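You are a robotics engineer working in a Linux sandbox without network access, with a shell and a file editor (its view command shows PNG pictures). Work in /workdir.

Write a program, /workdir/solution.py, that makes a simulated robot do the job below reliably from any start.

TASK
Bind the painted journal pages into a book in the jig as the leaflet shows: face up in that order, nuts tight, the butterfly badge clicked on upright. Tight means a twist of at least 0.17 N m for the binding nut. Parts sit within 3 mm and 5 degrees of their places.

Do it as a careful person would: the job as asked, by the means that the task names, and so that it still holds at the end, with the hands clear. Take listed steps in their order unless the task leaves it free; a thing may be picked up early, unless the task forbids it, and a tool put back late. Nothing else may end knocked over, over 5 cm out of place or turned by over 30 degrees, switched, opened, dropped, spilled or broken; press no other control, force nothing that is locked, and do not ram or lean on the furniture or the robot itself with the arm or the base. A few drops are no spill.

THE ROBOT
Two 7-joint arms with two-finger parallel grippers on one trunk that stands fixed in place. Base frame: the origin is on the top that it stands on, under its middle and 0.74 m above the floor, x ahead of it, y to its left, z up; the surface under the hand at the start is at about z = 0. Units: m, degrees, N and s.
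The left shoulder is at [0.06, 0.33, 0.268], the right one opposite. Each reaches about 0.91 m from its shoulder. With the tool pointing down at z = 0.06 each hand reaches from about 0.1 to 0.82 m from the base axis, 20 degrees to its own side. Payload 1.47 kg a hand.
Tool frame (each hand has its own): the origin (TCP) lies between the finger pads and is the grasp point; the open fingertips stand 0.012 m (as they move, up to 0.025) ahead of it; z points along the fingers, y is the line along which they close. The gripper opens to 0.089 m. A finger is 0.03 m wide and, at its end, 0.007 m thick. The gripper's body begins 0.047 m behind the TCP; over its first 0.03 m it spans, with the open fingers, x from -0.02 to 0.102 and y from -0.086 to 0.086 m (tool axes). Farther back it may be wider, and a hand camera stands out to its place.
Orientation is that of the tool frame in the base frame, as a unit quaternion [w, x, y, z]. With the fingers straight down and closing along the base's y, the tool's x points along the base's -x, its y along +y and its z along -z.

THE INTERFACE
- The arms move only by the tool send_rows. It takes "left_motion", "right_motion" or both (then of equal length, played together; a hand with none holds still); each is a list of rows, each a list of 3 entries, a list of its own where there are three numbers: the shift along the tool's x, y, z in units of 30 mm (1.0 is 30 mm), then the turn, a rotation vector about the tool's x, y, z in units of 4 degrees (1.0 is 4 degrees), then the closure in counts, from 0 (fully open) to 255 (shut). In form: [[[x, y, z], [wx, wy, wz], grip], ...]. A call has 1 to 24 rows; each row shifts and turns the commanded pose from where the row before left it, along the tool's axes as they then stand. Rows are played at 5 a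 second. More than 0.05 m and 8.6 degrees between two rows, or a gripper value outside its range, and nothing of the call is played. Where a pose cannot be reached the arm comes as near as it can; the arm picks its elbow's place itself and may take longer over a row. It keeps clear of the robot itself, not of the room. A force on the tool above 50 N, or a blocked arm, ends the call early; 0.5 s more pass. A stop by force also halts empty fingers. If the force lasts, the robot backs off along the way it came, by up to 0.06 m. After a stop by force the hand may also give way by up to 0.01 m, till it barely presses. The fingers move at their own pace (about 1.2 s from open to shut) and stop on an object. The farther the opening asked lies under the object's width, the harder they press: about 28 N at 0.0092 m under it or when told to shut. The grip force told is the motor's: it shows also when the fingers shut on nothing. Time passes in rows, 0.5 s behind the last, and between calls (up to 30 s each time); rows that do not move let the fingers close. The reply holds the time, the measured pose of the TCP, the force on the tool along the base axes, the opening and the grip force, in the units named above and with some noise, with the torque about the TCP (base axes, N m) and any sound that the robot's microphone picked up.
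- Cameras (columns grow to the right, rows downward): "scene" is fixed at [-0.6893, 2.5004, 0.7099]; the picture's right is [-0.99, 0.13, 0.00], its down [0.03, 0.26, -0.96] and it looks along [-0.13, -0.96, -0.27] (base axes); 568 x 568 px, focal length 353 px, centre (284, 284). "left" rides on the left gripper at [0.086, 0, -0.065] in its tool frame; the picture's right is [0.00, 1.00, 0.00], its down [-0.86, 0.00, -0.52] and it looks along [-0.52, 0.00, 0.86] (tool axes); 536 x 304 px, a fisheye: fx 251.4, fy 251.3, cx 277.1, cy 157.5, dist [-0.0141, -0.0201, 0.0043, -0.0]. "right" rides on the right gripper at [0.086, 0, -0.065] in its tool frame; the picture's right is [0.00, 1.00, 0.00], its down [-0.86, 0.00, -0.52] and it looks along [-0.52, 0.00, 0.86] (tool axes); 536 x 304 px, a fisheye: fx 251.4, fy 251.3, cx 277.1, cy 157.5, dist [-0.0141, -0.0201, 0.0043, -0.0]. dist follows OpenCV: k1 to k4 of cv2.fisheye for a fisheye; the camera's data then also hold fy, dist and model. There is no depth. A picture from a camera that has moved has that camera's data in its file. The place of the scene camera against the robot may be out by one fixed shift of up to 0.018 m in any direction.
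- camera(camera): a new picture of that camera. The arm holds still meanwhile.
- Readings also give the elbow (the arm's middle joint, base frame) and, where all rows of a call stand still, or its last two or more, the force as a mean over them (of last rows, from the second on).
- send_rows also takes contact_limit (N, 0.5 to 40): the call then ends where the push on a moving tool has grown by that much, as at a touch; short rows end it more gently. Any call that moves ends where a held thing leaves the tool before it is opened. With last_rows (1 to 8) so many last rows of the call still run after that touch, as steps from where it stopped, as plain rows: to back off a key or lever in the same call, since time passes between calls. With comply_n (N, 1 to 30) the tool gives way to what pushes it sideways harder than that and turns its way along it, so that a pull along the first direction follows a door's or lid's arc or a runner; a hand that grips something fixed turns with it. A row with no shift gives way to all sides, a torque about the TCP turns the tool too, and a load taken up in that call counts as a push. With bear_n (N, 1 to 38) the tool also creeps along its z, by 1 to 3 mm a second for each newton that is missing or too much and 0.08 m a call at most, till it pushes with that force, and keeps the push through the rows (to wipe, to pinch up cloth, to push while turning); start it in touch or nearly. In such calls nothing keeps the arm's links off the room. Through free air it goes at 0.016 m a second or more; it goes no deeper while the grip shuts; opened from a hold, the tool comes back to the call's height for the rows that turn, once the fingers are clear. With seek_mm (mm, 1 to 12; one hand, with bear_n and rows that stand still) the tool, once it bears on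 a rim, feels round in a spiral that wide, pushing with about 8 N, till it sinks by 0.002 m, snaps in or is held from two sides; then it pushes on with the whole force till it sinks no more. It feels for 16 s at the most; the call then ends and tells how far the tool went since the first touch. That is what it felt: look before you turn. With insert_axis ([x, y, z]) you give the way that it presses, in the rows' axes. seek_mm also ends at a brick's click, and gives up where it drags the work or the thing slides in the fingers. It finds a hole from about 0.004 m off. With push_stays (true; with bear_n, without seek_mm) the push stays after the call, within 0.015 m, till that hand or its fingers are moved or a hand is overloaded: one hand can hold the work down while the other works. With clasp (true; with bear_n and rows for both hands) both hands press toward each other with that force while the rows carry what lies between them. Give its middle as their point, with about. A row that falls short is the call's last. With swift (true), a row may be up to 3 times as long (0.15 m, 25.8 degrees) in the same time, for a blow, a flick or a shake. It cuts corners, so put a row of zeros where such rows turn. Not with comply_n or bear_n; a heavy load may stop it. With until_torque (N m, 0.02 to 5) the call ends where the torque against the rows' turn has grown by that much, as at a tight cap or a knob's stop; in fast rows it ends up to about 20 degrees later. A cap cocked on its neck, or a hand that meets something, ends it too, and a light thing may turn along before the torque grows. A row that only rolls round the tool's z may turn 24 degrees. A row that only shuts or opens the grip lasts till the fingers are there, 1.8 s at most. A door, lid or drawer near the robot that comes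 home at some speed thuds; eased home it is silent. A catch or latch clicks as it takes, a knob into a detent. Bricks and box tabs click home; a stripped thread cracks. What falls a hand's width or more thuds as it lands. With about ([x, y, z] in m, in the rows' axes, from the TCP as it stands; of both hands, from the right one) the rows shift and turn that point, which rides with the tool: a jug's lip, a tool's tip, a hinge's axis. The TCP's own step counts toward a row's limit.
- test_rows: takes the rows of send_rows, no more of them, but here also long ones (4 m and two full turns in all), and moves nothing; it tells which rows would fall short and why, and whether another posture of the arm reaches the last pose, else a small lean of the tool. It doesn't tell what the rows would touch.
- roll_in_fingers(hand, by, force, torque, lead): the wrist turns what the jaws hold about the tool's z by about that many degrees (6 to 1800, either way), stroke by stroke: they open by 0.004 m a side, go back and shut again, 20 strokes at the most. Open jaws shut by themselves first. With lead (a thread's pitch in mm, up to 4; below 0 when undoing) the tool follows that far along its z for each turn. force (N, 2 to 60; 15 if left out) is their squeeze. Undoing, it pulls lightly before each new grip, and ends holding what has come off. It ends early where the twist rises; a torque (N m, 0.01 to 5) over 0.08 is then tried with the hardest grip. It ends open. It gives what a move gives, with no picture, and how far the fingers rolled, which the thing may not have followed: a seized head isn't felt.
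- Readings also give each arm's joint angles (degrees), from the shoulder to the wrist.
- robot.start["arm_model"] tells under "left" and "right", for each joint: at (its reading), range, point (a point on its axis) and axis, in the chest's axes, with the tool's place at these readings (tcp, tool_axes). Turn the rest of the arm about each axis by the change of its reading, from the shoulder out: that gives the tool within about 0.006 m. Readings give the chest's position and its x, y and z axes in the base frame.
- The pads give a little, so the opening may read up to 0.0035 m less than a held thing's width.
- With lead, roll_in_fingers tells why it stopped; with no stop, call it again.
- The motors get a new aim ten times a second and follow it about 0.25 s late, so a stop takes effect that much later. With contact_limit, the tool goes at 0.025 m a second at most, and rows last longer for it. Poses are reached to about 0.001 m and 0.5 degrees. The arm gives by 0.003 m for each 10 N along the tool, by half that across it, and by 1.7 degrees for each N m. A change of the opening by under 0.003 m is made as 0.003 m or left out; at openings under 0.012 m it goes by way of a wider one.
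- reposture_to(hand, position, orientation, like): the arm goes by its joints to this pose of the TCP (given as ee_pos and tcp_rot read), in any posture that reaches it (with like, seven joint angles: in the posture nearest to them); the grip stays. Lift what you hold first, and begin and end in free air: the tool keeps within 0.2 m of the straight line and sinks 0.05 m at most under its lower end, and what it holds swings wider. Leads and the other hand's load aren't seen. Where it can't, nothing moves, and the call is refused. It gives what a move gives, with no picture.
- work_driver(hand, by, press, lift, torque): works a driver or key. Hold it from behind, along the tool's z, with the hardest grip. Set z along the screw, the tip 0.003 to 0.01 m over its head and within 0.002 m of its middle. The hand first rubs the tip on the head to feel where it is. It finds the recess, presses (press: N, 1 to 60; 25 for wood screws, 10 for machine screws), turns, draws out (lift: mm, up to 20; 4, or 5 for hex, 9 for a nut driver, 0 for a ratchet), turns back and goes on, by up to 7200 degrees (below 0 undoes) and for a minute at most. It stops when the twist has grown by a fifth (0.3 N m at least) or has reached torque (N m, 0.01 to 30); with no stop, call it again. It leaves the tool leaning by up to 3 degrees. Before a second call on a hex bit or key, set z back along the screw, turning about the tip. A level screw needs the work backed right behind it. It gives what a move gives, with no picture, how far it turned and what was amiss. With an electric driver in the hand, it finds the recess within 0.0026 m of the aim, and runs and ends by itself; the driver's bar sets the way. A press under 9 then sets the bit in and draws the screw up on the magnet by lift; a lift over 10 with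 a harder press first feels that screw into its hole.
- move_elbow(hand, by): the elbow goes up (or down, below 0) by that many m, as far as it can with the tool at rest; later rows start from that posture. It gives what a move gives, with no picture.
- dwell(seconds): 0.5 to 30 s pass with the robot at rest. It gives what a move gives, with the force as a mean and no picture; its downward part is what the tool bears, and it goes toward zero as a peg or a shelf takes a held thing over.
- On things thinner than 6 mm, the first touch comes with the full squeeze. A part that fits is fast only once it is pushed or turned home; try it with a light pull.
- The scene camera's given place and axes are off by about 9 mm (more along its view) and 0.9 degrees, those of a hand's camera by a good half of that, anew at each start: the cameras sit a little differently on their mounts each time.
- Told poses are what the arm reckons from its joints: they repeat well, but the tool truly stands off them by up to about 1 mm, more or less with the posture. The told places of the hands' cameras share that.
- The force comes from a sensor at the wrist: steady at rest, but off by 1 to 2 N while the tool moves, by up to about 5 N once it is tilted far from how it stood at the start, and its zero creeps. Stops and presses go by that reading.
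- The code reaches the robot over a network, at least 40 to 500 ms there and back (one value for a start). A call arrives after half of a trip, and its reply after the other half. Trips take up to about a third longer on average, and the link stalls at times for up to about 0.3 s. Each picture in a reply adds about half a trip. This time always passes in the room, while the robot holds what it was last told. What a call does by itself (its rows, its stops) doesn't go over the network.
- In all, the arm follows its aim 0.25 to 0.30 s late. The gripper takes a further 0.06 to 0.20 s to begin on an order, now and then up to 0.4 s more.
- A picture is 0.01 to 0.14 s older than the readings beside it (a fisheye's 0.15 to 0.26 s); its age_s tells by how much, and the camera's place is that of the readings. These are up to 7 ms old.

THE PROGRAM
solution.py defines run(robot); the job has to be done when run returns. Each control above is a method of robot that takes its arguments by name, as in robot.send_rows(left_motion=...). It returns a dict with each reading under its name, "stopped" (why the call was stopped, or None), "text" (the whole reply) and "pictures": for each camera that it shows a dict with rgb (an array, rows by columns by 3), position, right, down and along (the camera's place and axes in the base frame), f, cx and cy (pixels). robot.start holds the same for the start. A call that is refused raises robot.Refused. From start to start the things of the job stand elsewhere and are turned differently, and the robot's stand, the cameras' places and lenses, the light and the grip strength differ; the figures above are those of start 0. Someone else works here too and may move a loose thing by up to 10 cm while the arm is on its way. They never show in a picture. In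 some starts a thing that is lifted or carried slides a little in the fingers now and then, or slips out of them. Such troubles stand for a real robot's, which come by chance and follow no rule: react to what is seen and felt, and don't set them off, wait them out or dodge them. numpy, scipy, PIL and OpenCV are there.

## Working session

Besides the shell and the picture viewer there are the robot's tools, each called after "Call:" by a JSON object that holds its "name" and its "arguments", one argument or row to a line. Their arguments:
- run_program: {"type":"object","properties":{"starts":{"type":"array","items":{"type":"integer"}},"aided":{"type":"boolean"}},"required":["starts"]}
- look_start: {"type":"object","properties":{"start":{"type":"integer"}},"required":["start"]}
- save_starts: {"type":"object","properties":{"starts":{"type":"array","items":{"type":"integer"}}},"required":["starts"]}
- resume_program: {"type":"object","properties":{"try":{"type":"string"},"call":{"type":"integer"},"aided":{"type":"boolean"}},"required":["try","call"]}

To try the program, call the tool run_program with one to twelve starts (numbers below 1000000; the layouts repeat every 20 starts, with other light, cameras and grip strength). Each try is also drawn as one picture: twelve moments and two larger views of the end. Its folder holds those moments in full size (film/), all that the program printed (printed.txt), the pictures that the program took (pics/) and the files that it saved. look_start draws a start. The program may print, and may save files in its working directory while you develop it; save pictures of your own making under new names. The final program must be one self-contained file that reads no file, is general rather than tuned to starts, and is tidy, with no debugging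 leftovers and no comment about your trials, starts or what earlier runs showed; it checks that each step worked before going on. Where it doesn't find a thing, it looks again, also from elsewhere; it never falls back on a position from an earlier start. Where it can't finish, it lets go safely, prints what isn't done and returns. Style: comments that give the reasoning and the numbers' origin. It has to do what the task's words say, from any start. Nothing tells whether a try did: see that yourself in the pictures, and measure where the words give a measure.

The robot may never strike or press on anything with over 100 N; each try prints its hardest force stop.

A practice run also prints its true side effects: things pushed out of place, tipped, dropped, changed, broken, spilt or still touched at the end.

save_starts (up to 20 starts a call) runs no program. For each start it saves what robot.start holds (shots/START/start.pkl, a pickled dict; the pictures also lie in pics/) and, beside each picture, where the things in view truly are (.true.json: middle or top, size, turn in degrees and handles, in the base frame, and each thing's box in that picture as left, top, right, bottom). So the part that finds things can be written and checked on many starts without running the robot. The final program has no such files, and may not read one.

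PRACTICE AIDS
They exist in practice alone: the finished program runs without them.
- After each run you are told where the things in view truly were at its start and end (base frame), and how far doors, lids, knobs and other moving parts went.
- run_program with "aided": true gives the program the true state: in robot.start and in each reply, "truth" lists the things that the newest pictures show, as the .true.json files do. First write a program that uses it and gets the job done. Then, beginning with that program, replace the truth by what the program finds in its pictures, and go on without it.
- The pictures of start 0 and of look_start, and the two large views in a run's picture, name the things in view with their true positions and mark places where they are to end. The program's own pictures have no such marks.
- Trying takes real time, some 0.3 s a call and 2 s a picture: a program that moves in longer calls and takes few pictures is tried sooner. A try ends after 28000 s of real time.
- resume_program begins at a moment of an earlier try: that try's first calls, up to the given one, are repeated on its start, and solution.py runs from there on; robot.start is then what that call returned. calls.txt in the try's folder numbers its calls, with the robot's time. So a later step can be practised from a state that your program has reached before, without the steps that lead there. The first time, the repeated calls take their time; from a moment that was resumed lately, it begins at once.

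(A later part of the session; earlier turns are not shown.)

```bash
cd /workdir && cat src/e_bench.py
```

```text
# ---------------------------------------------------------------------------------------------
# What stands on the table
# ---------------------------------------------------------------------------------------------
@dataclass(eq=False)
class Part:
    name: str
    frame: Frame
    score: float = 0.0

    def middle(self):
        return self.solid().centre

    def tilt(self):
        return np.degrees(np.arccos(min(abs(self.frame.R[2, 2]), 1)))

    def solid(self):
        if self.name in SHEETS:
            (half, height), radius = SHEETS[self.name], 0.0
            half = (half, half)
        else:
            width, height = SMALL_PARTS[self.name]
            half, radius = (STRIP_HALF, 0.0) if self.name == STRIP else ((0, 0), width / 2)
        return Solid(self.frame.point([0, 0, -height / 2]), (*half, height / 2), self.frame.R, radius)


class Bench:
    """Where the things were last seen, and the room that they take up."""

    def __init__(self):
        self.jig = None      # its middle, turned with the board
        self.rests = []      # the blocks under the sheets and the strip
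        self.homes = {}      # each part's frame as it lay at first
        self.loose = []      # parts that lie about
        self.bound = []      # parts that are in the book

    def board(self):
        return upright(self.jig.point(-JIG_ON_BOARD), BOARD_HALF, 0, BOARD_TOP, self.jig.R)

    def grounds(self):
        """What a part may lie on."""
        table = upright((0.3, 0), (1, 1), -0.1, 0)
        jig = upright(self.jig.p, (JIG_HALF, JIG_HALF), 0, FENCE_TOP, self.jig.R)
        return [table, self.board(), jig, *self.rests, *[part.solid() for part in self.bound if part.name in SHEETS]]

    def surroundings(self):
        """The leaflet leans back by 27 degrees just behind the board; pictures and a rag lie off its ends.

        The wall stands 0.41 m behind the jig's middle, with a pinboard on it. A cabinet that is
        higher than the table stands at its front right corner.
        """
        lean = self.jig.R @ turn(Y, 27)
        foot = at_height(self.jig.point([0.205, 0]), 0)
        return [Solid(foot + lean @ [0.1, 0, 0.15], (0.1, 0.25, 0.16), lean),
                upright(self.jig.point([0.41, 0]), (0.2, 0.7), 0, 0.02, self.jig.R),
                upright(self.jig.point([0.485, 0]), (0.1, 1), 0, 1, self.jig.R),
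                upright(self.jig.point([0.15, 0.64]), (0.25, 0.2), 0, 0.045, self.jig.R),
                upright(self.jig.point([-0.66, -0.77]), (0.3, 0.3), 0, 0.16, self.jig.R)]

    def solids(self, without=None):
        if self.jig is None:   # nothing is found yet: the parts are all low, leaflet and wall stand at the back
            return [upright((0.3, 0), (1, 1), -0.1, 0), upright((0.3, 0), (0.18, 0.6), 0, POST_TOP),
                    Solid(np.array([0.6, 0, 0.09]), (0.1, 0.4, 0.16), turn(Y, 27)), upright((0.72, 0), (0.1, 1), 0, 1)]
        posts = [upright(self.jig.point([x, HOLE_ACROSS]), (0, 0), 0, POST_TOP, radius=0.004)
                 for x in (-HOLE_ALONG, HOLE_ALONG)]
        parts = [part.solid() for part in self.loose + self.bound if part is not without]
        return [*self.grounds(), *self.surroundings(), *posts, *parts]

    def ground_under(self, p):
        return max(solid.centre[2] + solid.half[2] for solid in self.grounds()
                   if solid.distance(at_height(p, solid.centre[2])) <= 0)

    def resting(self, name, middle, R):
        """The frame of a small part with axes R, let down to the ground under its middle."""
        z = self.ground_under(middle) + extent(name, R[2])
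        return Frame(at_height(middle, z) + SMALL_PARTS[name][1] / 2 * R[:, 2], R)

    def book_top(self):
        return max(part.frame.p[2] for part in self.bound if part.name in SHEETS)

    def note_rests(self, part):
        """The blocks are hidden under the part that they carry, so their place is taken from it."""
        frame = part.frame
        self.homes[part.name] = frame
        if part.name in SHEETS:
            self.rests.append(upright(frame.p, (REST_HALF, REST_HALF), 0, REST_TOP, frame.R))
        elif part.name == STRIP:
            self.rests += [upright(frame.point([x, 0]), (0.005, 0.016), 0, STRIP_REST_TOP, frame.R) for x in (-0.043, 0.043)]

    def free_homes(self, part):
        """Other places where a sheet may be laid: on its own rest, or on one whose sheet is in the book already.

        Nearer to the robot than x = 0.215, the sheet's edge may brush an arm's column.
        """
        names = [part.name] + [other.name for other in self.bound if other.name in self.homes]
        places = [level(np.maximum(self.homes[name].p, [0.215, -1, 0]), REST_TOP + SHEETS[part.name][1], self.homes[name].yaw)
                  for name in names]
        return [Part(part.name, place) for place in places
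                if np.linalg.norm(place.p - part.frame.p) > 0.015 or abs(wrap(place.yaw - part.frame.yaw)) > 10]

    def explains(self, view, p):
        """Whether what the view shows at p is a painted sheet or one of the things around the board."""
        camera = view.camera().p
        for part in self.loose:
            if part.name in SHEETS:
                near, far = part.frame.local(camera), part.frame.local(p)
                crossing = near + (far - near) * near[2] / (near[2] - far[2])
                if np.abs(crossing[:2]).max() < SHEETS[part.name][0] + 0.003:
                    return True
        return any(solid.distance(at_height(p, 0.01)) < 0 for solid in self.surroundings())

    def in_line_with_posts(self, view, p):
        """The posts are of brass as well, and so are the nuts that are on them already."""
        camera = view.camera().p
        way = (p - camera) / np.linalg.norm(p - camera)
        posts = [at_height(self.jig.point([x, HOLE_ACROSS]), POST_TOP - 0.005) for x in (-HOLE_ALONG, HOLE_ALONG)]
        return np.linalg.norm(np.cross(posts - camera, way), axis=1).min() < NUT_RADIUS

    def on_board_edge(self, p, ground):
        """There a part may lie at the board's height or at the table's."""
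        return ground <= BOARD_TOP and abs(self.board().distance(at_height(p, BOARD_TOP / 2)) - 0.004) < 0.008

    def detect(self, view, name, centre, reach, anyhow=False):
        """Parts of that name that the view shows within reach of centre, the likeliest first.

        With anyhow, guesses at parts that do not lie flat are among them.
        """
        reach, found = np.broadcast_to(reach, 2), []
        if name in SHEETS:
            half, thick = SHEETS[name]
            plane = level(centre, REST_TOP + thick, self.jig.yaw)
            found = [item for item in find_rectangles(view, plane, np.full(2, half), reach, np.arange(-20, 21, 2.5), 0.002, 0.6)
                     if sheet_name(view, item[1]) == name]
            if anyhow and not found:
                found = find_sheets_anyhow(view, name, centre, reach)
        elif name == STRIP:
            for ground in (STRIP_REST_TOP, BOARD_TOP, self.book_top()):
                found += [item for item in find_strips(view, level(centre, ground + STRIP_THICK), reach)
                          if (ground < REST_TOP) == (self.ground_under(item[1].p) < REST_TOP)]
            if anyhow and all(score < 0.7 for score, _ in found):   # a piece of the strip scores up to that
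                found = guess_by_colour(view, name, level(centre, REST_TOP), reach) or found
        else:
            height = SMALL_PARTS[name][1]
            for ground in (0, BOARD_TOP, REST_TOP, self.book_top()):
                seen = (find_nuts if name == NUT else find_badges)(view, level(centre, ground + height), reach)
                if anyhow and name == NUT:
                    seen += guess_by_colour(view, name, level(centre, ground + height / 2), reach)
                found += [(score, frame) for score, frame in seen
                          if -0.007 < self.ground_under(frame.p) - ground < 0.007 or self.on_board_edge(frame.p, ground)]
        if name not in SHEETS:
            found = [item for item in found if not self.explains(view, item[1].p)]
        if name == NUT:
            found = [item for item in found if not self.in_line_with_posts(view, item[1].p)]
        return [Part(name, frame, score) for score, frame in strongest(found, 0.02)]

    def note(self, parts):
        """Add parts that are not known yet, whether as loose or as bound."""
        for part in sorted(parts, key=lambda part: -part.score):
            same = [other for other in self.loose + self.bound if other.name == part.name]
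            apart = 0.02 if part.name == NUT else np.inf
            if all(np.linalg.norm((other.frame.p - part.frame.p)[:2]) > apart for other in same):
                self.loose.append(part)

    def in_the_way(self, part):
        """Whether a nut or the badge lies before the fore edge, where the knuckle dips as a sheet is let go."""
        room = upright(self.jig.point([0, -0.13]), (0.035, 0.03), 0, REST_TOP, self.jig.R)
        return part.name in (NUT, BADGE) and room.distance(part.middle()) < SMALL_PARTS[part.name][0] / 2

    def walls_round(self, part):
        """The things that stand higher than the ground under a small part."""
        ground = part.middle()[2] - extent(part.name, part.frame.R[2])
        return [solid for solid in self.solids(without=part) if solid.centre[2] + solid.half[2] > ground + 0.003]

    def way_out(self, part):
        """The level direction across the strip in which it has more room."""
        across = turn(Z, part.frame.yaw) @ Y
        line = part.middle() + np.outer(np.linspace(-0.06, 0.06, 13), part.frame.R[:, 0])
        return max((across, -across), key=lambda way: sum(clearance(line + far * way, 0, self.walls_round(part)) for far in (0.015, 0.03)))

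    def free_place(self, near):
        """A spot of the bare board with room for the strip or a hand, well off both the robot and the leaflet."""
        grid = self.jig.point(np.array(list(product(np.arange(-0.02, 0.13, 0.01), np.arange(-0.27, 0.28, 0.01)))))
        room = clearance(grid[:, None] * [1, 1, 0] + 0.018 * Z, 0, self.solids()[2:])
        return grid[np.argmax(np.minimum(room, 0.07) - 0.04 * np.linalg.norm(grid - near, axis=1))]


# ---------------------------------------------------------------------------------------------
# Ways to take the parts
# ---------------------------------------------------------------------------------------------
class SheetWay(NamedTuple):
    """The poses by which the hand takes a sheet up, and the grip that comes of it."""
    above: Pose
    before: Pose
    under: Pose
    arc: list
    lifted: Pose
    grip: Frame
    sheet: Frame   # where it lies

    def poses(self):
        return [self.above, self.before, *self.before.toward(self.under, 3), *self.arc]

    def corners(self):
        return [self.above, self.under, self.arc[-1], self.lifted]


# A sheet must not be squeezed edge to edge, and its rest is too low for a level hand. So one finger
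# goes under an edge from above and tips the sheet up on its rest, until the jaws can shut on its
# faces. Each entry holds: dip of the hand going in, dip when shutting, tip of the sheet (degrees),
# the opening, and how far the finger goes under the edge. Steeper ones need less room behind the
# edge. A fallen sheet may call for still steeper ones, or for shallow ones that give a poorer hold.
SCOOPS = [(35, 22, 16, 0.025, 0.016), (41, 23, 16, 0.026, 0.015), (47, 25, 17, 0.028, 0.014), (51, 28, 18, 0.028, 0.013)]
TIGHT_SCOOPS = [(55, 42, 34, 0.028, 0.013), (37, 26, 20, 0.022, 0.010), (58, 42, 34, 0.026, 0.009), (38, 30, 24, 0.020, 0.006)]
ROOM = 0.0015    # that the hand is to keep from other things: about the error of arm and cameras together
CARRY_DIP = 10   # a sheet is carried spine down by this much, which keeps the knuckle off the board


def sheet_way(part, quarter, scoop, along, yaw, side):
    """quarter: turns from the fore edge to the edge that is taken; along: where on that edge;
    yaw: turn of the hand in the sheet's plane; side: of its camera."""
    (half, thick), round_to_edge = SHEETS[part.name], turn(Z, 90 * quarter)
    sheet, (opening, depth) = Frame(part.frame.p, part.frame.R @ round_to_edge), scoop[3:]
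    # The angles count from the sheet's own plane, and a fallen sheet may be tipped either way already.
    raised = -np.degrees(np.arcsin(sheet.R[2, 1]))
    steep, dip, tip = np.array(scoop[:3]) - min(raised, scoop[2] - 2)
    opening = max(opening, (depth * np.sin(np.radians(steep)) + 0.0075) / max(np.cos(np.radians(steep)), 0.3))   # clears its top
    axes, ahead = turn(Z, yaw) @ np.array([-side * X, side * Z, Y]).T, tip_reach(opening) - depth

    def finger_under(edge, dip):
        R = sheet.R @ turn(X, -dip)
        return Pose(edge + R @ [0, -ahead, opening / 2], R @ axes, opening)

    edge = sheet.point([along, -half, -thick])
    lever = 2 * half if raised > 3 else half + REST_HALF   # it tips on its own far edge, or on that of its rest
    under = finger_under(edge - 0.002 * Z, steep)
    before = under.shifted(-0.035 * under.R[:, 2])
    # The sheet creeps 3 mm away as it tips, so the finger goes after it.
    arc = [finger_under(edge + sheet.R @ (lever * (Y - turn(X, -tip * s) @ Y) + 0.003 * s * Y), steep + (dip - steep) * s)
           for s in (1 / 3, 2 / 3, 1)]
    grip = Frame(np.array([-along, ahead + half, thick / 2]) @ axes, axes.T @ round_to_edge.T)
    return SheetWay(before.shifted(0.05 * Z), before, under, arc, arc[-1].shifted(0.06 * Z).opened(0), grip, part.frame)


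def clear_ways(part, quarter, scoops, solids):
    """The ways to take a sheet by an edge that keep the hand off the solids: (cost, way, scoop, hold), cheapest first."""
    found = []
    holds = product((0, -0.018, 0.018, -0.032, 0.032, -0.047, 0.047), (0, -15, 15, -30, 30), (1, -1))
    for (rank, scoop), hold in product(enumerate(scoops), holds):
        way = sheet_way(part, quarter, scoop, *hold)
        gap = hand_clearance(way.poses(), solids).min()
        if gap > ROOM and way.under.opening < 0.05:
            found.append((0.12 * rank + 5 * abs(hold[0]) + abs(hold[1]) / 60 - 60 * min(gap, 0.004), way, scoop, hold))
    return sorted(found, key=lambda item: item[0])


def sheet_over(place, grip, z):
    """The tool pose that holds a sheet over a place, dipped for carrying, with its holes at height z."""
    R = place.R @ turn(X, -CARRY_DIP)
    return grip.tool_for(Frame(at_height(place.point([0, HOLE_ACROSS]), z) - R @ [0, HOLE_ACROSS, 0], R))


def letting_go(tool, sheet, half, floor):
    """Open a little, so that the spine drops; dip the lower finger toward the floor; draw it out."""
    opened = tool.opened(0.012)
    across = sheet.local(tool.p)[0]
    dipped = opened.turned(turn(sheet.R[:, 0], -14), sheet.point([across, -half, -0.007]))
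    tips = dipped.p[2] + finger_points(dipped.opening)[:, :8] @ dipped.R[2]
    dipped = dipped.shifted(-min(0.008, tips.min() - floor - 0.003) * Z)
    return opened, dipped, dipped.shifted(-0.025 * turn(Z, sheet.yaw) @ Y)


def grip_width(name):
    """The least and most that the opening reads on a part: the pads give a little, and two sheets make 5 mm."""
    if name in SHEETS:
        return SHEETS[name][1] - 0.0015, SHEETS[name][1] + 0.0015
    return SMALL_PARTS[name][0] - 0.0035, SMALL_PARTS[name][0] + 0.002


def grasp_from_above(part, yaw, lean=0, aside=0.0, higher=0.0):
    """The open hand round a small part, or None if the pads would not cover its middle.

    lean tips the hand about its closing line; aside and higher take it off the part's middle.
    """
    (width, height), axes = SMALL_PARTS[part.name], turn(Z, yaw)
    # The tips' lower corner ends a little above the underside of a part that lies flat.
    rise = min(0.002, height / 4) - height / 2 + 0.015 * abs(np.sin(np.radians(lean))) + higher
    if part.name == STRIP:   # the hand goes with its slope, and down to its lower long edge
        length = part.frame.R[:, 0]
        axes = axes @ turn(Y, -np.degrees(np.arctan(length[2] / (length @ axes[:, 0]))))
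        rise -= abs(part.frame.R[2, 1]) * width / 2
    R, offset = axes @ turn(Y, lean) @ DOWN, axes @ [aside, 0, rise]
    if part.name != STRIP and (abs(offset @ R[:, 0]) > 0.013 or offset @ R[:, 2] < 0.0003):
        return None
    return Pose(part.middle() + offset - tip_reach(width) * R[:, 2], R, width + 0.016)
```

```bash
cd /workdir && cat src/b_arm.py
```

```text
# ---------------------------------------------------------------------------------------------
# Moving an arm
# ---------------------------------------------------------------------------------------------
# In a swing by the joints the robot picks the way, and the tool may sink 5 cm under its lower end.
# So swings go only between high stations, and the hand comes down from there in a straight line.
SWING_HEIGHT = 0.20


def station(pose):
    return pose.raised_to(max(pose.p[2], SWING_HEIGHT))


class Arm:
    """One arm: plans postures that keep clear of things, and plays poses as rows."""

    def __init__(self, robot, hand, readings, solids):
        self.robot, self.hand, self.readings, self.solids = robot, hand, readings, solids
        self.chain = Chain(robot.start, hand)
        self.column = [upright(self.chain.shoulder, (0, 0), 0, 0.3, radius=0.052),
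                       upright(self.chain.shoulder, (0, 0), 0, 0.015, radius=0.065)]
        self.other = None
        self.posture = None   # at the last station
        self.lens = Lens()
        self.aim = self.measured().opened(FULL_OPENING)   # rows are steps from the commanded pose

    def read(self, name):
        return self.readings[f"{self.hand}_{name}"]

    def joints(self):
        return np.array(self.read("joint angles"), float)

    def measured(self):
        w, x, y, z = self.read("tcp_rot")
        return Pose(np.array(self.read("ee_pos")), Rotation.from_quat([x, y, z, w]).as_matrix(),
                    self.read("grip_width"))

    def call(self, control, **arguments):
        reply = getattr(self.robot, control)(**arguments)
        self.readings.update(reply)
        self.readings["clicked"] |= "snap" in str(reply.get("heard"))
        return reply

    def resync(self):
        self.aim = self.measured().opened(self.aim.opening)

    def rows(self, poses):
        rows, last = [], self.aim
        for pose in poses:
            closure = int(round(255 * (1 - np.clip(pose.opening / FULL_OPENING, 0, 1))))
            rows.append([(last.R.T @ (pose.p - last.p) / 0.03).tolist(),
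                         (np.degrees(rotation_vector(last.R.T @ pose.R)) / 4).tolist(), closure])
            last = pose
        return {f"{self.hand}_motion": rows}

    def play(self, poses, **options):
        """One row for each pose. Returns whether the tool got to the last one."""
        for first in range(0, len(poses), 24):
            part = poses[first:first + 24]
            reply = self.call("send_rows", **self.rows(part), **options)
            self.aim = part[-1]
            if not self.arrived(reply):
                return False
        return True

    def arrived(self, reply):
        if reply["stopped"] or "leant on" in reply["text"] or np.linalg.norm(self.measured().p - self.aim.p) > 0.004:
            self.resync()
            return False
        return True

    def line(self, goals, step):
        poses, last = [], self.aim
        for goal in goals:
            poses += last.toward(goal, last.steps_to(goal, step, 8))
            last = goal
        return poses

    def move(self, *goals, step=0.03):
        """Go through the goals on straight lines, by rows of the given length."""
        if not self.play(self.line(goals, step)):
            raise Trouble(f"the {self.hand} hand did not get where it was sent: {self.readings['stopped']}")

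    def feel(self, goal, step=0.003):
        """Go toward goal but stop at a touch; returns whether it got there.

        The limit is over twice the 2 N that the sensor is off by in motion.
        """
        return self.play(self.line([goal], step), contact_limit=5)

    def settle(self, goal):
        """Go to goal as nearly as the joints allow: they move in steps of about a millimetre."""
        self.move(goal, step=0.01)
        for _ in range(3):
            miss = goal.p - self.measured().p
            if np.linalg.norm(miss[:2]) < 0.0004:
                break
            self.play([self.aim.shifted(0.7 * miss)])

    def bear(self, force, rows=3, **options):
        """Creep along the fingers, for so many rows or the time of a search, till they push with that force."""
        self.play([self.aim] * rows, bear_n=force, **options)
        self.resync()

    def bear_till_at_rest(self, force):
        for _ in range(5):
            before = self.measured().p[2]
            self.bear(force, rows=10)
            if before - self.measured().p[2] < 0.001:
                return

    def rise(self, by):
        """Go straight up. Under a push the arm gives way, so where it ends is read and not foretold."""
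        self.play(self.line([self.aim.shifted(by * Z)], 0.015))
        self.resync()

    def set_opening(self, opening):
        if opening != self.aim.opening or abs(self.read("grip_width") - opening) > 0.003:
            self.play([self.aim.opened(opening)])

    def holds(self, least, most):
        return least < self.read("grip_width") < most

    def picture(self):
        self.call("dwell", seconds=0.5)   # a picture is up to 0.26 s old: be at rest by then
        return View(self.call("camera", camera=self.hand)["pictures"][self.hand], self)

    # Planning
    def room_to_spare(self, q):
        """Least gap between the arm in each posture and the robot itself or the things around."""
        points, radii = self.chain.balls(q)
        other = self.other.chain.balls(self.other.joints()[None])[0]

        def gap(points, radii, others, other_radii):
            return (np.linalg.norm(points[:, :, None] - others[:, None], axis=-1) - radii[:, None] - other_radii).min((1, 2))

        ends = points[:, FROM_WRIST], radii[FROM_WRIST]
        return np.minimum.reduce([
            gap(points, radii, other, radii), gap(*ends, points[:, BULGE], radii[BULGE]),
            clearance(points, radii, MAST + self.other.column), clearance(*ends, self.column),
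            clearance(points[:, LINKS], radii[LINKS], self.solids())]) - 0.012   # the robot keeps about that much

    def postures(self, paths, awkward):
        """For paths of equally many poses: (quality, index of the path, posture at its station).

        Rows move the joints about as little as they can, so following a path that way from a
        posture shows what it comes near. Quality is 1 with 20 degrees and 30 mm to spare all the
        way, and 0 at a limit; the best come first.
        """
        if not paths:
            return []
        paths = [[station(path[0]), *path] for path in paths]
        q = np.vstack([np.vstack([self.joints(), self.chain.seeds(path[0], awkward)]) for path in paths])
        index = np.repeat(np.arange(len(paths)), len(q) // len(paths))

        def reach(q, poses, rounds):
            return self.chain.solve(q, np.array([pose.p for pose in poses])[index],
                                    np.array([pose.R for pose in poses])[index], rounds)

        def rate(q, error):
            spare = np.minimum(self.chain.margin(q) / 20, self.room_to_spare(q) / 0.03)
            return np.where(error < 0.002, np.minimum(spare, 1), -1)

        first, error = reach(q, [path[0] for path in paths], 30)
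        first[:, ::2] = wrap(first[:, ::2])
        quality, q = rate(first, error), first
        for k in range(1, len(paths[0])):
            count = max(path[k - 1].steps_to(path[k], 0.05, 15) for path in paths)
            for poses in zip(*[path[k - 1].toward(path[k], count) for path in paths]):
                alive = quality > 0
                if not alive.any():
                    return []
                index, first = index[alive], first[alive]
                q, error = reach(q[alive], poses, 4)
                quality = np.minimum(quality[alive], rate(q, error))
        # A wrist that is bent backward is a last resort: it is hard to get into and out of.
        effort = np.abs(first - self.joints()).sum(1) / 3000 + np.abs(first[:, 2]) / 1000 + (first[:, 5] < 0)
        order = [i for i in np.argsort(effort - quality) if quality[i] > 0]
        return [(quality[i] - effort[i], index[i], first[i]) for i in order]

    def swing_is_clear(self, q_from, q_to):
        """Whether the arm keeps off the things around while its joints turn evenly between two postures."""
        q = q_from + np.linspace(0, 1, 25)[:, None] * (q_to - q_from)
        points, radii = self.chain.balls(q)
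        gap = clearance(points, radii, self.solids())
        return gap.min() > min(0.06, gap[0] - 0.02, gap[-1] - 0.02)

    def swing(self, pose, q):
        """Returns False if the robot finds no way; then nothing has moved."""
        x, y, z, w = Rotation.from_matrix(pose.R).as_quat()
        try:
            reply = self.call("reposture_to", hand=self.hand, position=pose.p.tolist(),
                              orientation=[w, x, y, z], like=q.tolist())
        except self.robot.Refused:
            return False
        self.aim = pose.opened(self.aim.opening)
        if not self.arrived(reply):
            raise Trouble(f"the {self.hand} arm was stopped in a swing: {reply['stopped']}")
        return True

    def can_follow(self, poses):
        return "fall short" not in self.robot.test_rows(**self.rows(poses))["text"]

    def lift_to(self, z, step=0.05):
        """Rise to height z: straight, or aslant where the arm is too folded, too stretched or under the other one."""
        if self.aim.p[2] > z - 0.005 or self.play(self.line([self.aim.raised_to(z)], step)) or self.readings["stopped"]:
            return
        away = heading(self.aim.p - 0.27 * self.aim.R[:, 2] - self.chain.shoulder)   # of the wrist from the shoulder
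        for slant, way in product((0.4, 1, 2), (0, 180, 90, -90, 135, -135)):
            goal = self.aim.shifted((z - self.aim.p[2]) * (Z + slant * turn(Z, away + way) @ X))
            if hand_clearance([goal], self.solids())[0] > 0.01 and self.can_follow([goal]):
                self.feel(goal, step=0.02)
                return

    def swing_to(self, pose, q, height):
        """Rise, then swing to a station in posture q: directly if that is clear, else by way of high postures.

        Among those are some out to the arm's own side, where even a straightened wrist stays off the wall.
        """
        self.lift_to(height)
        now = self.joints()
        if self.aim.p[2] < SWING_HEIGHT - 0.03:
            return False
        if self.swing_is_clear(now, q) and self.swing(pose, q):
            return True
        wrists = [0, 85, (now[6] + q[6]) / 2], now[4:], q[4:]
        stops = np.array([q, now] + [[way, -25, 0, 110, *wrist] for wrist in wrists for way in (q[0], now[0], -50)])
        poses = [pose] + [Pose(tcp, tool) for tcp, tool in zip(*self.chain.forward(stops[1:])[:2])]
        costs = np.array([[i < k and self.swing_is_clear(a, b) and 200 + np.abs(a - b).sum() for k, b in enumerate(stops)]
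                          for i, a in enumerate(stops)], float)   # 0: no way between the two
        costs[0, 1], here = 0, 1
        for _ in range(8):
            onward = shortest_path(costs, directed=False, indices=0, return_predecessors=True)[1][here]
            if onward < 0:
                break
            if self.swing(poses[onward], stops[onward]):
                here = onward
            else:
                costs[here, onward] = costs[onward, here] = 0
        return here == 0

    def travel(self, path, q):
        """Go to the start of a path by way of its station, if the robot agrees that it can follow the path."""
        if not any(self.swing_to(station(path[0]), q, height) for height in (SWING_HEIGHT, 0.35)) or not self.can_follow(path):
            return False
        self.posture = q
        return self.play(self.line([path[0].opened(self.aim.opening)], 0.04))

    def begin(self, paths, costs=None, awkward=False):
        """Go to the start of the best path that the arm can follow to its end; returns its index.

        Costs are on the scale of the quality. None comes back if no path will do.
        """
        costs = np.zeros(len(paths)) if costs is None else np.asarray(costs)
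        tried = []
        for _, index, q in sorted(self.postures(paths, awkward), key=lambda c: costs[c[1]] - c[0]):
            # What the robot has turned down, it will turn down again with little changed.
            if len(tried) < 10 and all(np.abs(q - old).max() > 15 for old in tried):
                tried.append(q)
                if self.travel(paths[index], q):
                    return index
        return None

    def park(self):
        """Wait high up on the arm's own side, out of the other one's way."""
        place = at_height(self.chain.shoulder, 0.3) + [0.22, np.sign(self.chain.shoulder[1]) * 0.245, 0]
        if np.linalg.norm(self.measured().p - place) > 0.02:
            if self.begin([[Pose(place, turn(Z, yaw) @ DOWN)] for yaw in range(0, 360, 45)]) is None:
                raise Trouble(f"the {self.hand} arm finds no way to its parking place")

    def look_at(self, target, height, toward=None):
        """A picture from straight above target, or from as near to that as the arm gets; else None.

        The camera is tilted 31 degrees toward the fingers; leaning the hand back by 20 brings what
        lies under the camera from the picture's edge to near its middle. With toward, the camera
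        stands 9 cm off in about that direction, and the target shows beside the fingers.
        """
        paths, costs = [], []
        for yaw, (aside, tilt) in product(range(0, 360, 30), ((0, 20), (0.5, 0), (1.0, -15))):
            R = turn(Z, yaw) @ turn(Y, tilt) @ DOWN
            agrees = 0 if toward is None else R[:, 1] @ toward + 1e-9
            camera = target + turn(Z, yaw) @ [-aside * height, 0.09 * np.sign(agrees), height]
            paths.append([Pose(camera - R @ CAMERA_ON_TOOL, R, FULL_OPENING)])
            costs.append(aside - abs(agrees))
        gaps = hand_clearance([path[0] for path in paths], self.solids())
        free = np.flatnonzero(gaps > 0.015)
        if self.begin([paths[i] for i in free], np.array(costs)[free]) is None:
            return None
        self.set_opening(FULL_OPENING)
        return self.picture()
```

```bash
cd /workdir && grep -E "^ *(143|144|161|178|195|212|229|246|263|280) " runs/035_start195/log.txt | cut -c1-600; grep -n "repost" runs/035_start195/log.txt | grep take_sheet | cut -c1-200; ls runs/035_start195 runs/035_start195/pics | head -60; cat r15.py
```

```text
 143  219.1 take_sheet<fetch_sheet send_r r  [0.4051, 0.3238, 0.063] w 0.0248 F [-1.4, 0.4, 0.0]  
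 144  220.5 take_sheet<fetch_sheet send_r r {'contact_limit': 5} [0.4057, 0.3302, 0.0583] w 0.0248 F [-1.8, 0.3, 0.5]  ["stopped in row 4 (right hand): the force on the tool changed by as much as was asked; the commanded pose now lies on the row's line, as far along as the tool got"]
 161  244.2 take_sheet<fetch_sheet send_r r {'contact_limit': 5} [0.4056, 0.3288, 0.0583] w 0.0251 F [-1.4, 0.4, 0.2]  ["stopped in row 4 (right hand): the force on the tool changed by as much as was asked; the commanded pose now lies on the row's line, as far along as the tool got"]
 178  267.9 take_sheet<fetch_sheet send_r r {'contact_limit': 5} [0.3882, 0.3342, 0.0583] w 0.0245 F [-1.6, 0.4, 2.1]  ["stopped in row 5 (right hand): the force on the tool changed by as much as was asked; the commanded pose now lies on the row's line, as far along as the tool got"]
 195  291.7 take_sheet<fetch_sheet send_r r {'contact_limit': 5} [0.4063, 0.3333, 0.058] w 0.0248 F [-1.6, 0.1, 2.1]  ["stopped in row 5 (right hand): the force on the tool changed by as much as was asked; the commanded pose now lies on the row's line, as far along as the tool got"]
 212  315.4 take_sheet<fetch_sheet send_r r {'contact_limit': 5} [0.3871, 0.331, 0.0584] w 0.0248 F [-1.9, 0.6, 0.7]  ["stopped in row 4 (right hand): the force on the tool changed by as much as was asked; the commanded pose now lies on the row's line, as far along as the tool got"]
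 229  339.8 take_sheet<fetch_sheet send_r r {'contact_limit': 5} [0.3725, 0.3373, 0.0553] w 0.0248 F [-3.5, 0.9, 1.1]  ["stopped in row 5 (right hand): the force on the tool changed by as much as was asked; the commanded pose now lies on the row's line, as far along as the tool got"]
 246  364.5 take_sheet<fetch_sheet send_r r {'contact_limit': 5} [0.406, 0.3301, 0.0584] w 0.0245 F [-1.4, 1.0, 0.7]  ["stopped in row 4 (right hand): the force on the tool changed by as much as was asked; the commanded pose now lies on the row's line, as far along as the tool got"]
 263  388.3 take_sheet<fetch_sheet send_r r {'contact_limit': 5} [0.4067, 0.344, 0.0514] w 0.0257 F [-1.5, 0.0, 0.7]  ["stopped in row 7 (right hand): the force on the tool changed by as much as was asked; the commanded pose now lies on the row's line, as far along as the tool got"]
 280  411.8 take_sheet<fetch_sheet send_r r {'contact_limit': 5} [0.3731, 0.3398, 0.0557] w 0.0248 F [-3.5, 1.3, 1.0]  ["stopped in row 5 (right hand): the force on the tool changed by as much as was asked; the commanded pose now lies on the row's line, as far along as the tool got"]
85:  95  157.8 take_sheet<fetch_sheet repost r  [0.2592, -0.3463, 0.2003] w 0.0887 F [-1.3, 0.3, -0.3] [-42, -22, -5, 152, 31, 95, -60] 
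129: 138  213.6 take_sheet<fetch_sheet repost r  [0.4048, 0.3235, 0.2006] w 0.0883 F [-1.6, 0.9, -0.2] [61, 33, 0, 92, 82, 21, -8] 
145: 155  237.0 take_sheet<fetch_sheet repost r  [0.4056, 0.3231, 0.2005] w 0.0887 F [-1.4, 0.6, -0.3] [57, 33, 4, 92, 81, 20, -8] 
161: 172  260.7 take_sheet<fetch_sheet repost r  [0.3875, 0.3243, 0.2005] w 0.0887 F [-1.4, 0.8, 0.1] [62, 32, 1, 94, 84, 20, -9] 
177: 189  284.3 take_sheet<fetch_sheet repost r  [0.405, 0.3236, 0.2005] w 0.0887 F [-1.6, 0.5, -0.1] [57, 33, 5, 92, 80, 20, -7] 
193: 206  308.4 take_sheet<fetch_sheet repost r  [0.3877, 0.3236, 0.2001] w 0.0887 F [-1.7, 0.7, -0.4] [62, 32, 1, 94, 85, 20, -9] 
209: 223  332.2 take_sheet<fetch_sheet repost r  [0.3729, 0.3255, 0.2005] w 0.0887 F [-1.7, 0.7, -0.2] [63, 31, 2, 95, 86, 18, -10] 
225: 240  356.9 take_sheet<fetch_sheet repost r  [0.4048, 0.3239, 0.1993] w 0.0887 F [-1.9, 0.8, -0.2] [57, 34, 4, 92, 81, 19, -7] 
241: 257  380.5 take_sheet<fetch_sheet repost r  [0.4048, 0.3278, 0.2005] w 0.0887 F [-1.7, 0.7, -0.3] [59, 34, 3, 90, 62, 20, 11] 
257: 274  404.6 take_sheet<fetch_sheet repost r  [0.3735, 0.3278, 0.2003] w 0.0887 F [-1.7, 0.7, 0.0] [66, 31, -3, 95, 88, 19, -10] 
runs/035_start195:
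calls.txt
data.pkl
film
film.png
log.txt
pics
printed.txt
solution.py

runs/035_start195/pics:
000_left.json
000_left.png
000_right.json
000_right.png
000_scene.json
000_scene.png
009_left.json
009_left.png
015_left.json
015_left.png
021_left.json
021_left.png
027_left.json
027_left.png
036_right.json
036_right.png
043_right.json
043_right.png
049_right.json
049_right.png
055_right.json
055_right.png
061_right.json
061_right.png
065_right.json
065_right.png
068_right.json
068_right.png
072_right.json
072_right.png
083_left.json
083_left.png
087_left.json
087_left.png
090_left.json
090_left.png
094_left.json
094_left.png
102_left.json
102_left.png
112_right.json
112_right.png
119_right.json
119_right.png
133_left.json
133_left.png
136_left.json
136_left.png
139_left.json
from rdev import *
ims=[]; runs={}
for a in sys.argv[1:]:
    r,s,k=map(int,a.split(':')); R=runs.setdefault((r,s),Run(r,s)); v=R.view(k)
    im=np.clip(v.rgb,0,255).astype(np.uint8).copy(); cv2.putText(im,a,(5,15),0,.5,(255,255,0)); ims.append(im)
if len(ims)%2: ims.append(0*ims[0])
cv2.imwrite('view/out.png',np.vstack([np.hstack(ims[i:i+2]) for i in range(0,len(ims),2)])[...,::-1])
```

```bash
cd /workdir && cat src/a_geom.py
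```

```text
from dataclasses import dataclass, field
from functools import partial
from itertools import product
from typing import NamedTuple

import cv2
import numpy as np
from scipy.sparse.csgraph import shortest_path
from scipy.spatial.transform import Rotation

# ---------------------------------------------------------------------------------------------
# The parts (m). Sizes and heights were read off the parts; every place is found in pictures.
# ---------------------------------------------------------------------------------------------
BOARD_TOP = 0.009             # the binding board lies on the table, whose top is z = 0
BOARD_HALF = np.array([0.155, 0.415])
JIG_ON_BOARD = np.array([-0.045, 0.0])
JIG_HALF, FENCE_TOP = 0.076, 0.035
REST_TOP = 0.029              # top of the jig and of the blocks that the sheets lie on
REST_HALF = 0.029             # half the side of such a block
HOLE_ALONG = 0.036            # holes and posts: either side of a sheet's middle, along the spine
HOLE_ACROSS = 0.0525          # ... and this far from the middle toward the spine
HOLE_RADIUS = 0.0035
POST_RADIUS, POST_TOP = 0.0025, 0.060
STRIP_HALF = np.array([0.0625, 0.010])
STRIP_THICK = 0.005
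STRIP_REST_TOP = 0.019        # the strip lies on two small blocks, one under each end
NUT_RADIUS, NUT_HEIGHT = 0.012, 0.011
THREAD_PITCH, THREAD_TRAVEL = 0.001, 0.006   # from where the thread takes down to the strip
BADGE_RADIUS, BADGE_HEIGHT = 0.021, 0.011
BADGE_FACE = 0.020            # radius of its light face; the wooden rim blends into the board
WOOD = np.array([1.12, 1, 0.81])   # the board's red, green and blue, where grey things look grey
STUD = np.array([0.015, -0.010])   # the badge's stud, from the front cover's middle

# Half side and thickness of the sheets, in the leaflet's order from the bottom up.
SHEETS = {"back cover": (0.0655, 0.003), "red page": (0.0625, 0.0025),
          "yellow page": (0.0625, 0.0025), "teal page": (0.0625, 0.0025),
          "white page": (0.0625, 0.0025), "front cover": (0.0655, 0.003)}
STRIP, NUT, BADGE = "spine strip", "nut", "badge"
# Width between the fingers and height of the parts that are taken from above.
SMALL_PARTS = {STRIP: (2 * STRIP_HALF[1], STRIP_THICK), NUT: (2 * NUT_RADIUS, NUT_HEIGHT),
               BADGE: (2 * BADGE_RADIUS, BADGE_HEIGHT)}

X, Y, Z = np.eye(3)
DOWN = np.diag([-1.0, 1.0, -1.0])   # fingers down, closing along y, camera on the robot's side
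FULL_OPENING = 0.089
CAMERA_ON_TOOL = np.array([0.086, 0.0, -0.065])


class Trouble(Exception):
    """A step did not work out; the text says which."""


# ---------------------------------------------------------------------------------------------
# Geometry
# ---------------------------------------------------------------------------------------------
def turn(axis, degrees):
    return Rotation.from_rotvec(np.radians(degrees) * np.asarray(axis, float)).as_matrix()


def rotation_vector(R):
    return Rotation.from_matrix(R).as_rotvec()


def heading(v):
    return np.degrees(np.arctan2(v[1], v[0]))


def wrap(degrees, period=360):
    return (degrees + period / 2) % period - period / 2


def at_height(p, z):
    return np.array([p[0], p[1], z])


class Pose(NamedTuple):
    """A pose of the tool and the opening asked of its fingers."""
    p: np.ndarray
    R: np.ndarray
    opening: float = 0.0

    def shifted(self, by):
        return self._replace(p=self.p + by)

    def raised_to(self, z):
        return self._replace(p=at_height(self.p, z))

    def opened(self, opening):
        return self._replace(opening=opening)

    def turned(self, R, about):
        return Pose(about + R @ (self.p - about), R @ self.R, self.opening)

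    def toward(self, goal, count):
        """Equal steps along the straight line to goal, the last one being goal."""
        swing = rotation_vector(self.R.T @ goal.R)
        return [Pose(self.p + (goal.p - self.p) * s,
                     self.R @ Rotation.from_rotvec(swing * s).as_matrix(), goal.opening)
                for s in np.arange(1, count + 1) / count]

    def steps_to(self, goal, shift, degrees):
        swing = np.degrees(np.linalg.norm(rotation_vector(self.R.T @ goal.R)))
        return int(max(1, np.ceil(np.linalg.norm(goal.p - self.p) / shift), np.ceil(swing / degrees)))


class Frame(NamedTuple):
    """A place and axes; for a part, the middle of its top face, with y toward the spine."""
    p: np.ndarray
    R: np.ndarray

    def point(self, local):
        local = np.asarray(local, float)
        return self.p + local @ self.R[:, :local.shape[-1]].T

    def local(self, point):
        return (point - self.p) @ self.R

    def moved(self, by):
        """Shifted (m) and turned (rad) by six numbers, along its own axes."""
        return Frame(self.point(by[:3]), self.R @ Rotation.from_rotvec(by[3:]).as_matrix())

    def in_hand(self, tool):
        """This frame in the tool's axes: how the part is gripped."""
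        return Frame((self.p - tool.p) @ tool.R, tool.R.T @ self.R)

    def carried_by(self, tool):
        """For a grip: where the part is with the tool at that pose."""
        return Frame(tool.p + tool.R @ self.p, tool.R @ self.R)

    def tool_for(self, part):
        """For a grip: the pose of the tool that puts the part there."""
        R = part.R @ self.R.T
        return Pose(part.p - R @ self.p, R)

    @property
    def yaw(self):
        return heading(self.R[:, 0])


def level(p, z, yaw=0.0):
    return Frame(at_height(p, z), turn(Z, yaw))


@dataclass
class Solid:
    """A box whose upright edges are rounded by radius; with no width, it is a cylinder."""
    centre: np.ndarray
    half: tuple
    R: np.ndarray = field(default_factory=lambda: np.eye(3))
    radius: float = 0.0

    def distance(self, points):
        d = np.abs((points - self.centre) @ self.R) - self.half
        side = self.outside(d[..., 0], d[..., 1]) - self.radius
        return self.outside(side, d[..., 2])

    @staticmethod
    def outside(a, b):
        return np.hypot(np.maximum(a, 0), np.maximum(b, 0)) + np.minimum(np.maximum(a, b), 0)


def upright(centre, half, low, high, R=np.eye(3), radius=0.0):
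    return Solid(at_height(centre, (low + high) / 2), (*half, (high - low) / 2), R, radius)


def clearance(points, radii, solids):
    """Least gap between balls (points[..., n, 3], radii[n]) and the solids; below 0 they meet."""
    gap = np.full(points.shape[:-2], 1.0)
    for solid in solids:
        gap = np.minimum(gap, (solid.distance(points) - radii).min(-1))
    return gap


def tip_reach(opening):
    """How far the fingertips stand ahead of the TCP: they swing on links of 55 mm."""
    return np.sqrt(0.055 ** 2 - (opening / 2 - 0.009) ** 2) - 0.0299


def finger_points(opening):
    """Points on the left and right finger, shape (2, n, 3), in the tool frame.

    The pairs are (distance behind the tip, thickness there): a thin tip, a thicker shank, and the
    linkage that bulges out toward the knuckle.
    """
    profile = [(0, 0.0065), (0.006, 0.0065), (0.012, 0.0125), (0.022, 0.0125), (0.034, 0.0125),
               (0.048, 0.031), (0.063, 0.051)]
    one = np.array([[x, min(opening / 2 + y, 0.086), tip_reach(opening) - back]
                    for back, thick in profile for y in (0, thick)
                    for x in (-0.015, -0.005, 0.005, 0.015)])
    return np.array([one, one * [1, -1, 1]])


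# Balls (x, y, z, radius) that cover the gripper's body, its side block and the camera.
HAND_BALLS = np.array([[0, 0.025, -0.075, 0.028], [0, -0.025, -0.075, 0.028],
                       [0, 0.014, -0.110, 0.037], [0, -0.014, -0.110, 0.037],
                       [-0.032, 0, -0.100, 0.025], [0.055, 0, -0.085, 0.020],
                       [0.088, 0, -0.067, 0.022]])


def hand_clearance(poses, solids):
    """Least gap between the hand and the solids at each of the poses."""
    balls = {w: np.vstack([np.pad(finger_points(w).reshape(-1, 3), ((0, 0), (0, 1))), HAND_BALLS])
             for w in {pose.opening for pose in poses}}
    points = np.array([pose.p + balls[pose.opening][:, :3] @ pose.R.T for pose in poses])
    return clearance(points, balls[poses[0].opening][:, 3], solids)


class Chain:
    """Kinematics of one arm, for many postures (rows of joint angles in degrees) at once."""

    def __init__(self, start, hand):
        model = start["arm_model"][hand]
        chest, origin = np.array(start["chest axes"]), np.array(start["chest position"])
        self.home = np.array(model["at"], float)
        self.limits = np.array(model["range"], float).T
        self.points = origin + np.array(model["point"]) @ chest
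        self.axes = np.array(model["axis"]) @ chest
        self.axes /= np.linalg.norm(self.axes, axis=1, keepdims=True)
        self.tcp = origin + np.array(model["tcp"]) @ chest
        self.tool = Rotation.from_matrix((np.array(model["tool_axes"]) @ chest).T).as_matrix()
        self.shoulder = self.points[0]

    def forward(self, q):
        """TCP, tool axes, and a point on each joint's axis with that axis."""
        R, shift = np.tile(np.eye(3), (len(q), 1, 1)), np.zeros((len(q), 3))
        points, axes = [], []
        for point, axis, angle in zip(self.points, self.axes, np.radians(q - self.home).T):
            points.append(R @ point + shift)
            axes.append(R @ axis)
            R = R @ Rotation.from_rotvec(angle[:, None] * axis).as_matrix()
            shift = points[-1] - R @ point
        return R @ self.tcp + shift, R @ self.tool, np.stack(points, 1), np.stack(axes, 1)

    def solve(self, q, p, R, rounds):
        """Postures near q that reach the poses (damped least squares), and what error is left."""
        for _ in range(rounds):
            tcp, tool, points, axes = self.forward(q)
            error = np.hstack([p - tcp, 0.2 * rotation_vector(R @ tool.transpose(0, 2, 1))])
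            J = np.concatenate([np.cross(axes, tcp[:, None] - points), 0.2 * axes], 2)
            damped = J.transpose(0, 2, 1) @ J + 1e-4 * np.eye(6)
            step = np.degrees(J @ np.linalg.solve(damped, error[..., None]))[..., 0]
            q = q + step * np.minimum(1, 25 / (np.abs(step).max(1, keepdims=True) + 1e-9))
        return q, np.linalg.norm(error, axis=1)

    def seeds(self, pose, awkward):
        """First guesses, by the swing of the elbow and the bend and roll of the wrist.

        As a rule the elbow is up. Close to its own column the arm has to fold it sideways, and may flip the wrist.
        """
        way = np.sign(self.axes[0, 2]) * heading(pose.p - 0.2 * pose.R[:, 2] - self.shoulder)
        kinds = list(product((-40, 0, 40), ((-70, 55), (0, 55), (70, 55))))
        if awkward:
            kinds += product((-130, -80, 80, 130), ((-150, -45), (0, 55), (150, -45)))
        return np.array([[way + swing, 10, -swing, 120, *wrist, roll] for swing, wrist in kinds for roll in (-90, 90)], float)

    def margin(self, q):
        """Degrees left to the nearest joint limit.

        The elbow counts as stretched at 35 degrees. Toward 175 the forearm nears the shoulder, and each
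        degree is a long way for the hand; beyond that it is for the robot to say whether it gets there.
        """
        ends = np.minimum(q - self.limits[0], self.limits[1] - q)[..., [0, 1, 2, 4, 5, 6]]
        elbow = q[..., 3]
        return np.minimum.reduce([ends.min(-1), elbow - 35, np.maximum(2 * (175 - elbow), 0.1 * (180 - elbow))])

    def balls(self, q):
        """Balls that cover the arm from the shoulder out: points and radii; see the slices below."""
        tcp, tool, joints, axes = self.forward(q)
        shoulder, top, elbow, wrist, flange = (joints[:, i] for i in (1, 2, 3, 4, 6))
        bulge = shoulder + 0.065 * self.axes[0, 2] * axes[:, 1]   # the motor housing, on the inner side
        bend = wrist + axes[:, 4] * np.sum((elbow - wrist) * axes[:, 4], 1, keepdims=True)
        balls = [(bulge, 0.055), (bulge + 0.3 * (top - shoulder), 0.055), (elbow, 0.06)]
        balls += [(shoulder + (top - shoulder) * s, 0.055) for s in (0, 0.33, 0.66, 1)]
        balls += [(bend + (wrist - bend) * s, 0.05) for s in (0, 0.2, 0.4, 0.6, 0.8, 1)]
        balls += [(wrist - 0.05 * axes[:, 5], 0.038)]   # the wrist's motor stands out to one side
        balls += [(flange - back * tool[:, :, 2], 0.043) for back in (0.1, 0.05, 0)]
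        balls += [(tcp + tool @ ball[:3], ball[3]) for ball in HAND_BALLS]
        balls += [(tcp + tool @ [0, y, -0.02], 0.025) for y in (-0.03, 0.03)]
        return np.stack([point for point, _ in balls], 1), np.array([radius for _, radius in balls])


BULGE, FROM_WRIST, LINKS = slice(0, 2), slice(11, None), slice(0, 17)


# The camera mast between the arms: its foot, the bracket above that, and the pole.
MAST = [upright((0, 0), (0, 0), 0, 0.09, radius=0.046), upright((0, 0), (0.055, 0.025), 0.08, 0.11),
        upright((-0.025, 0), (0.01, 0), 0.1, 0.8, radius=0.02)]
```

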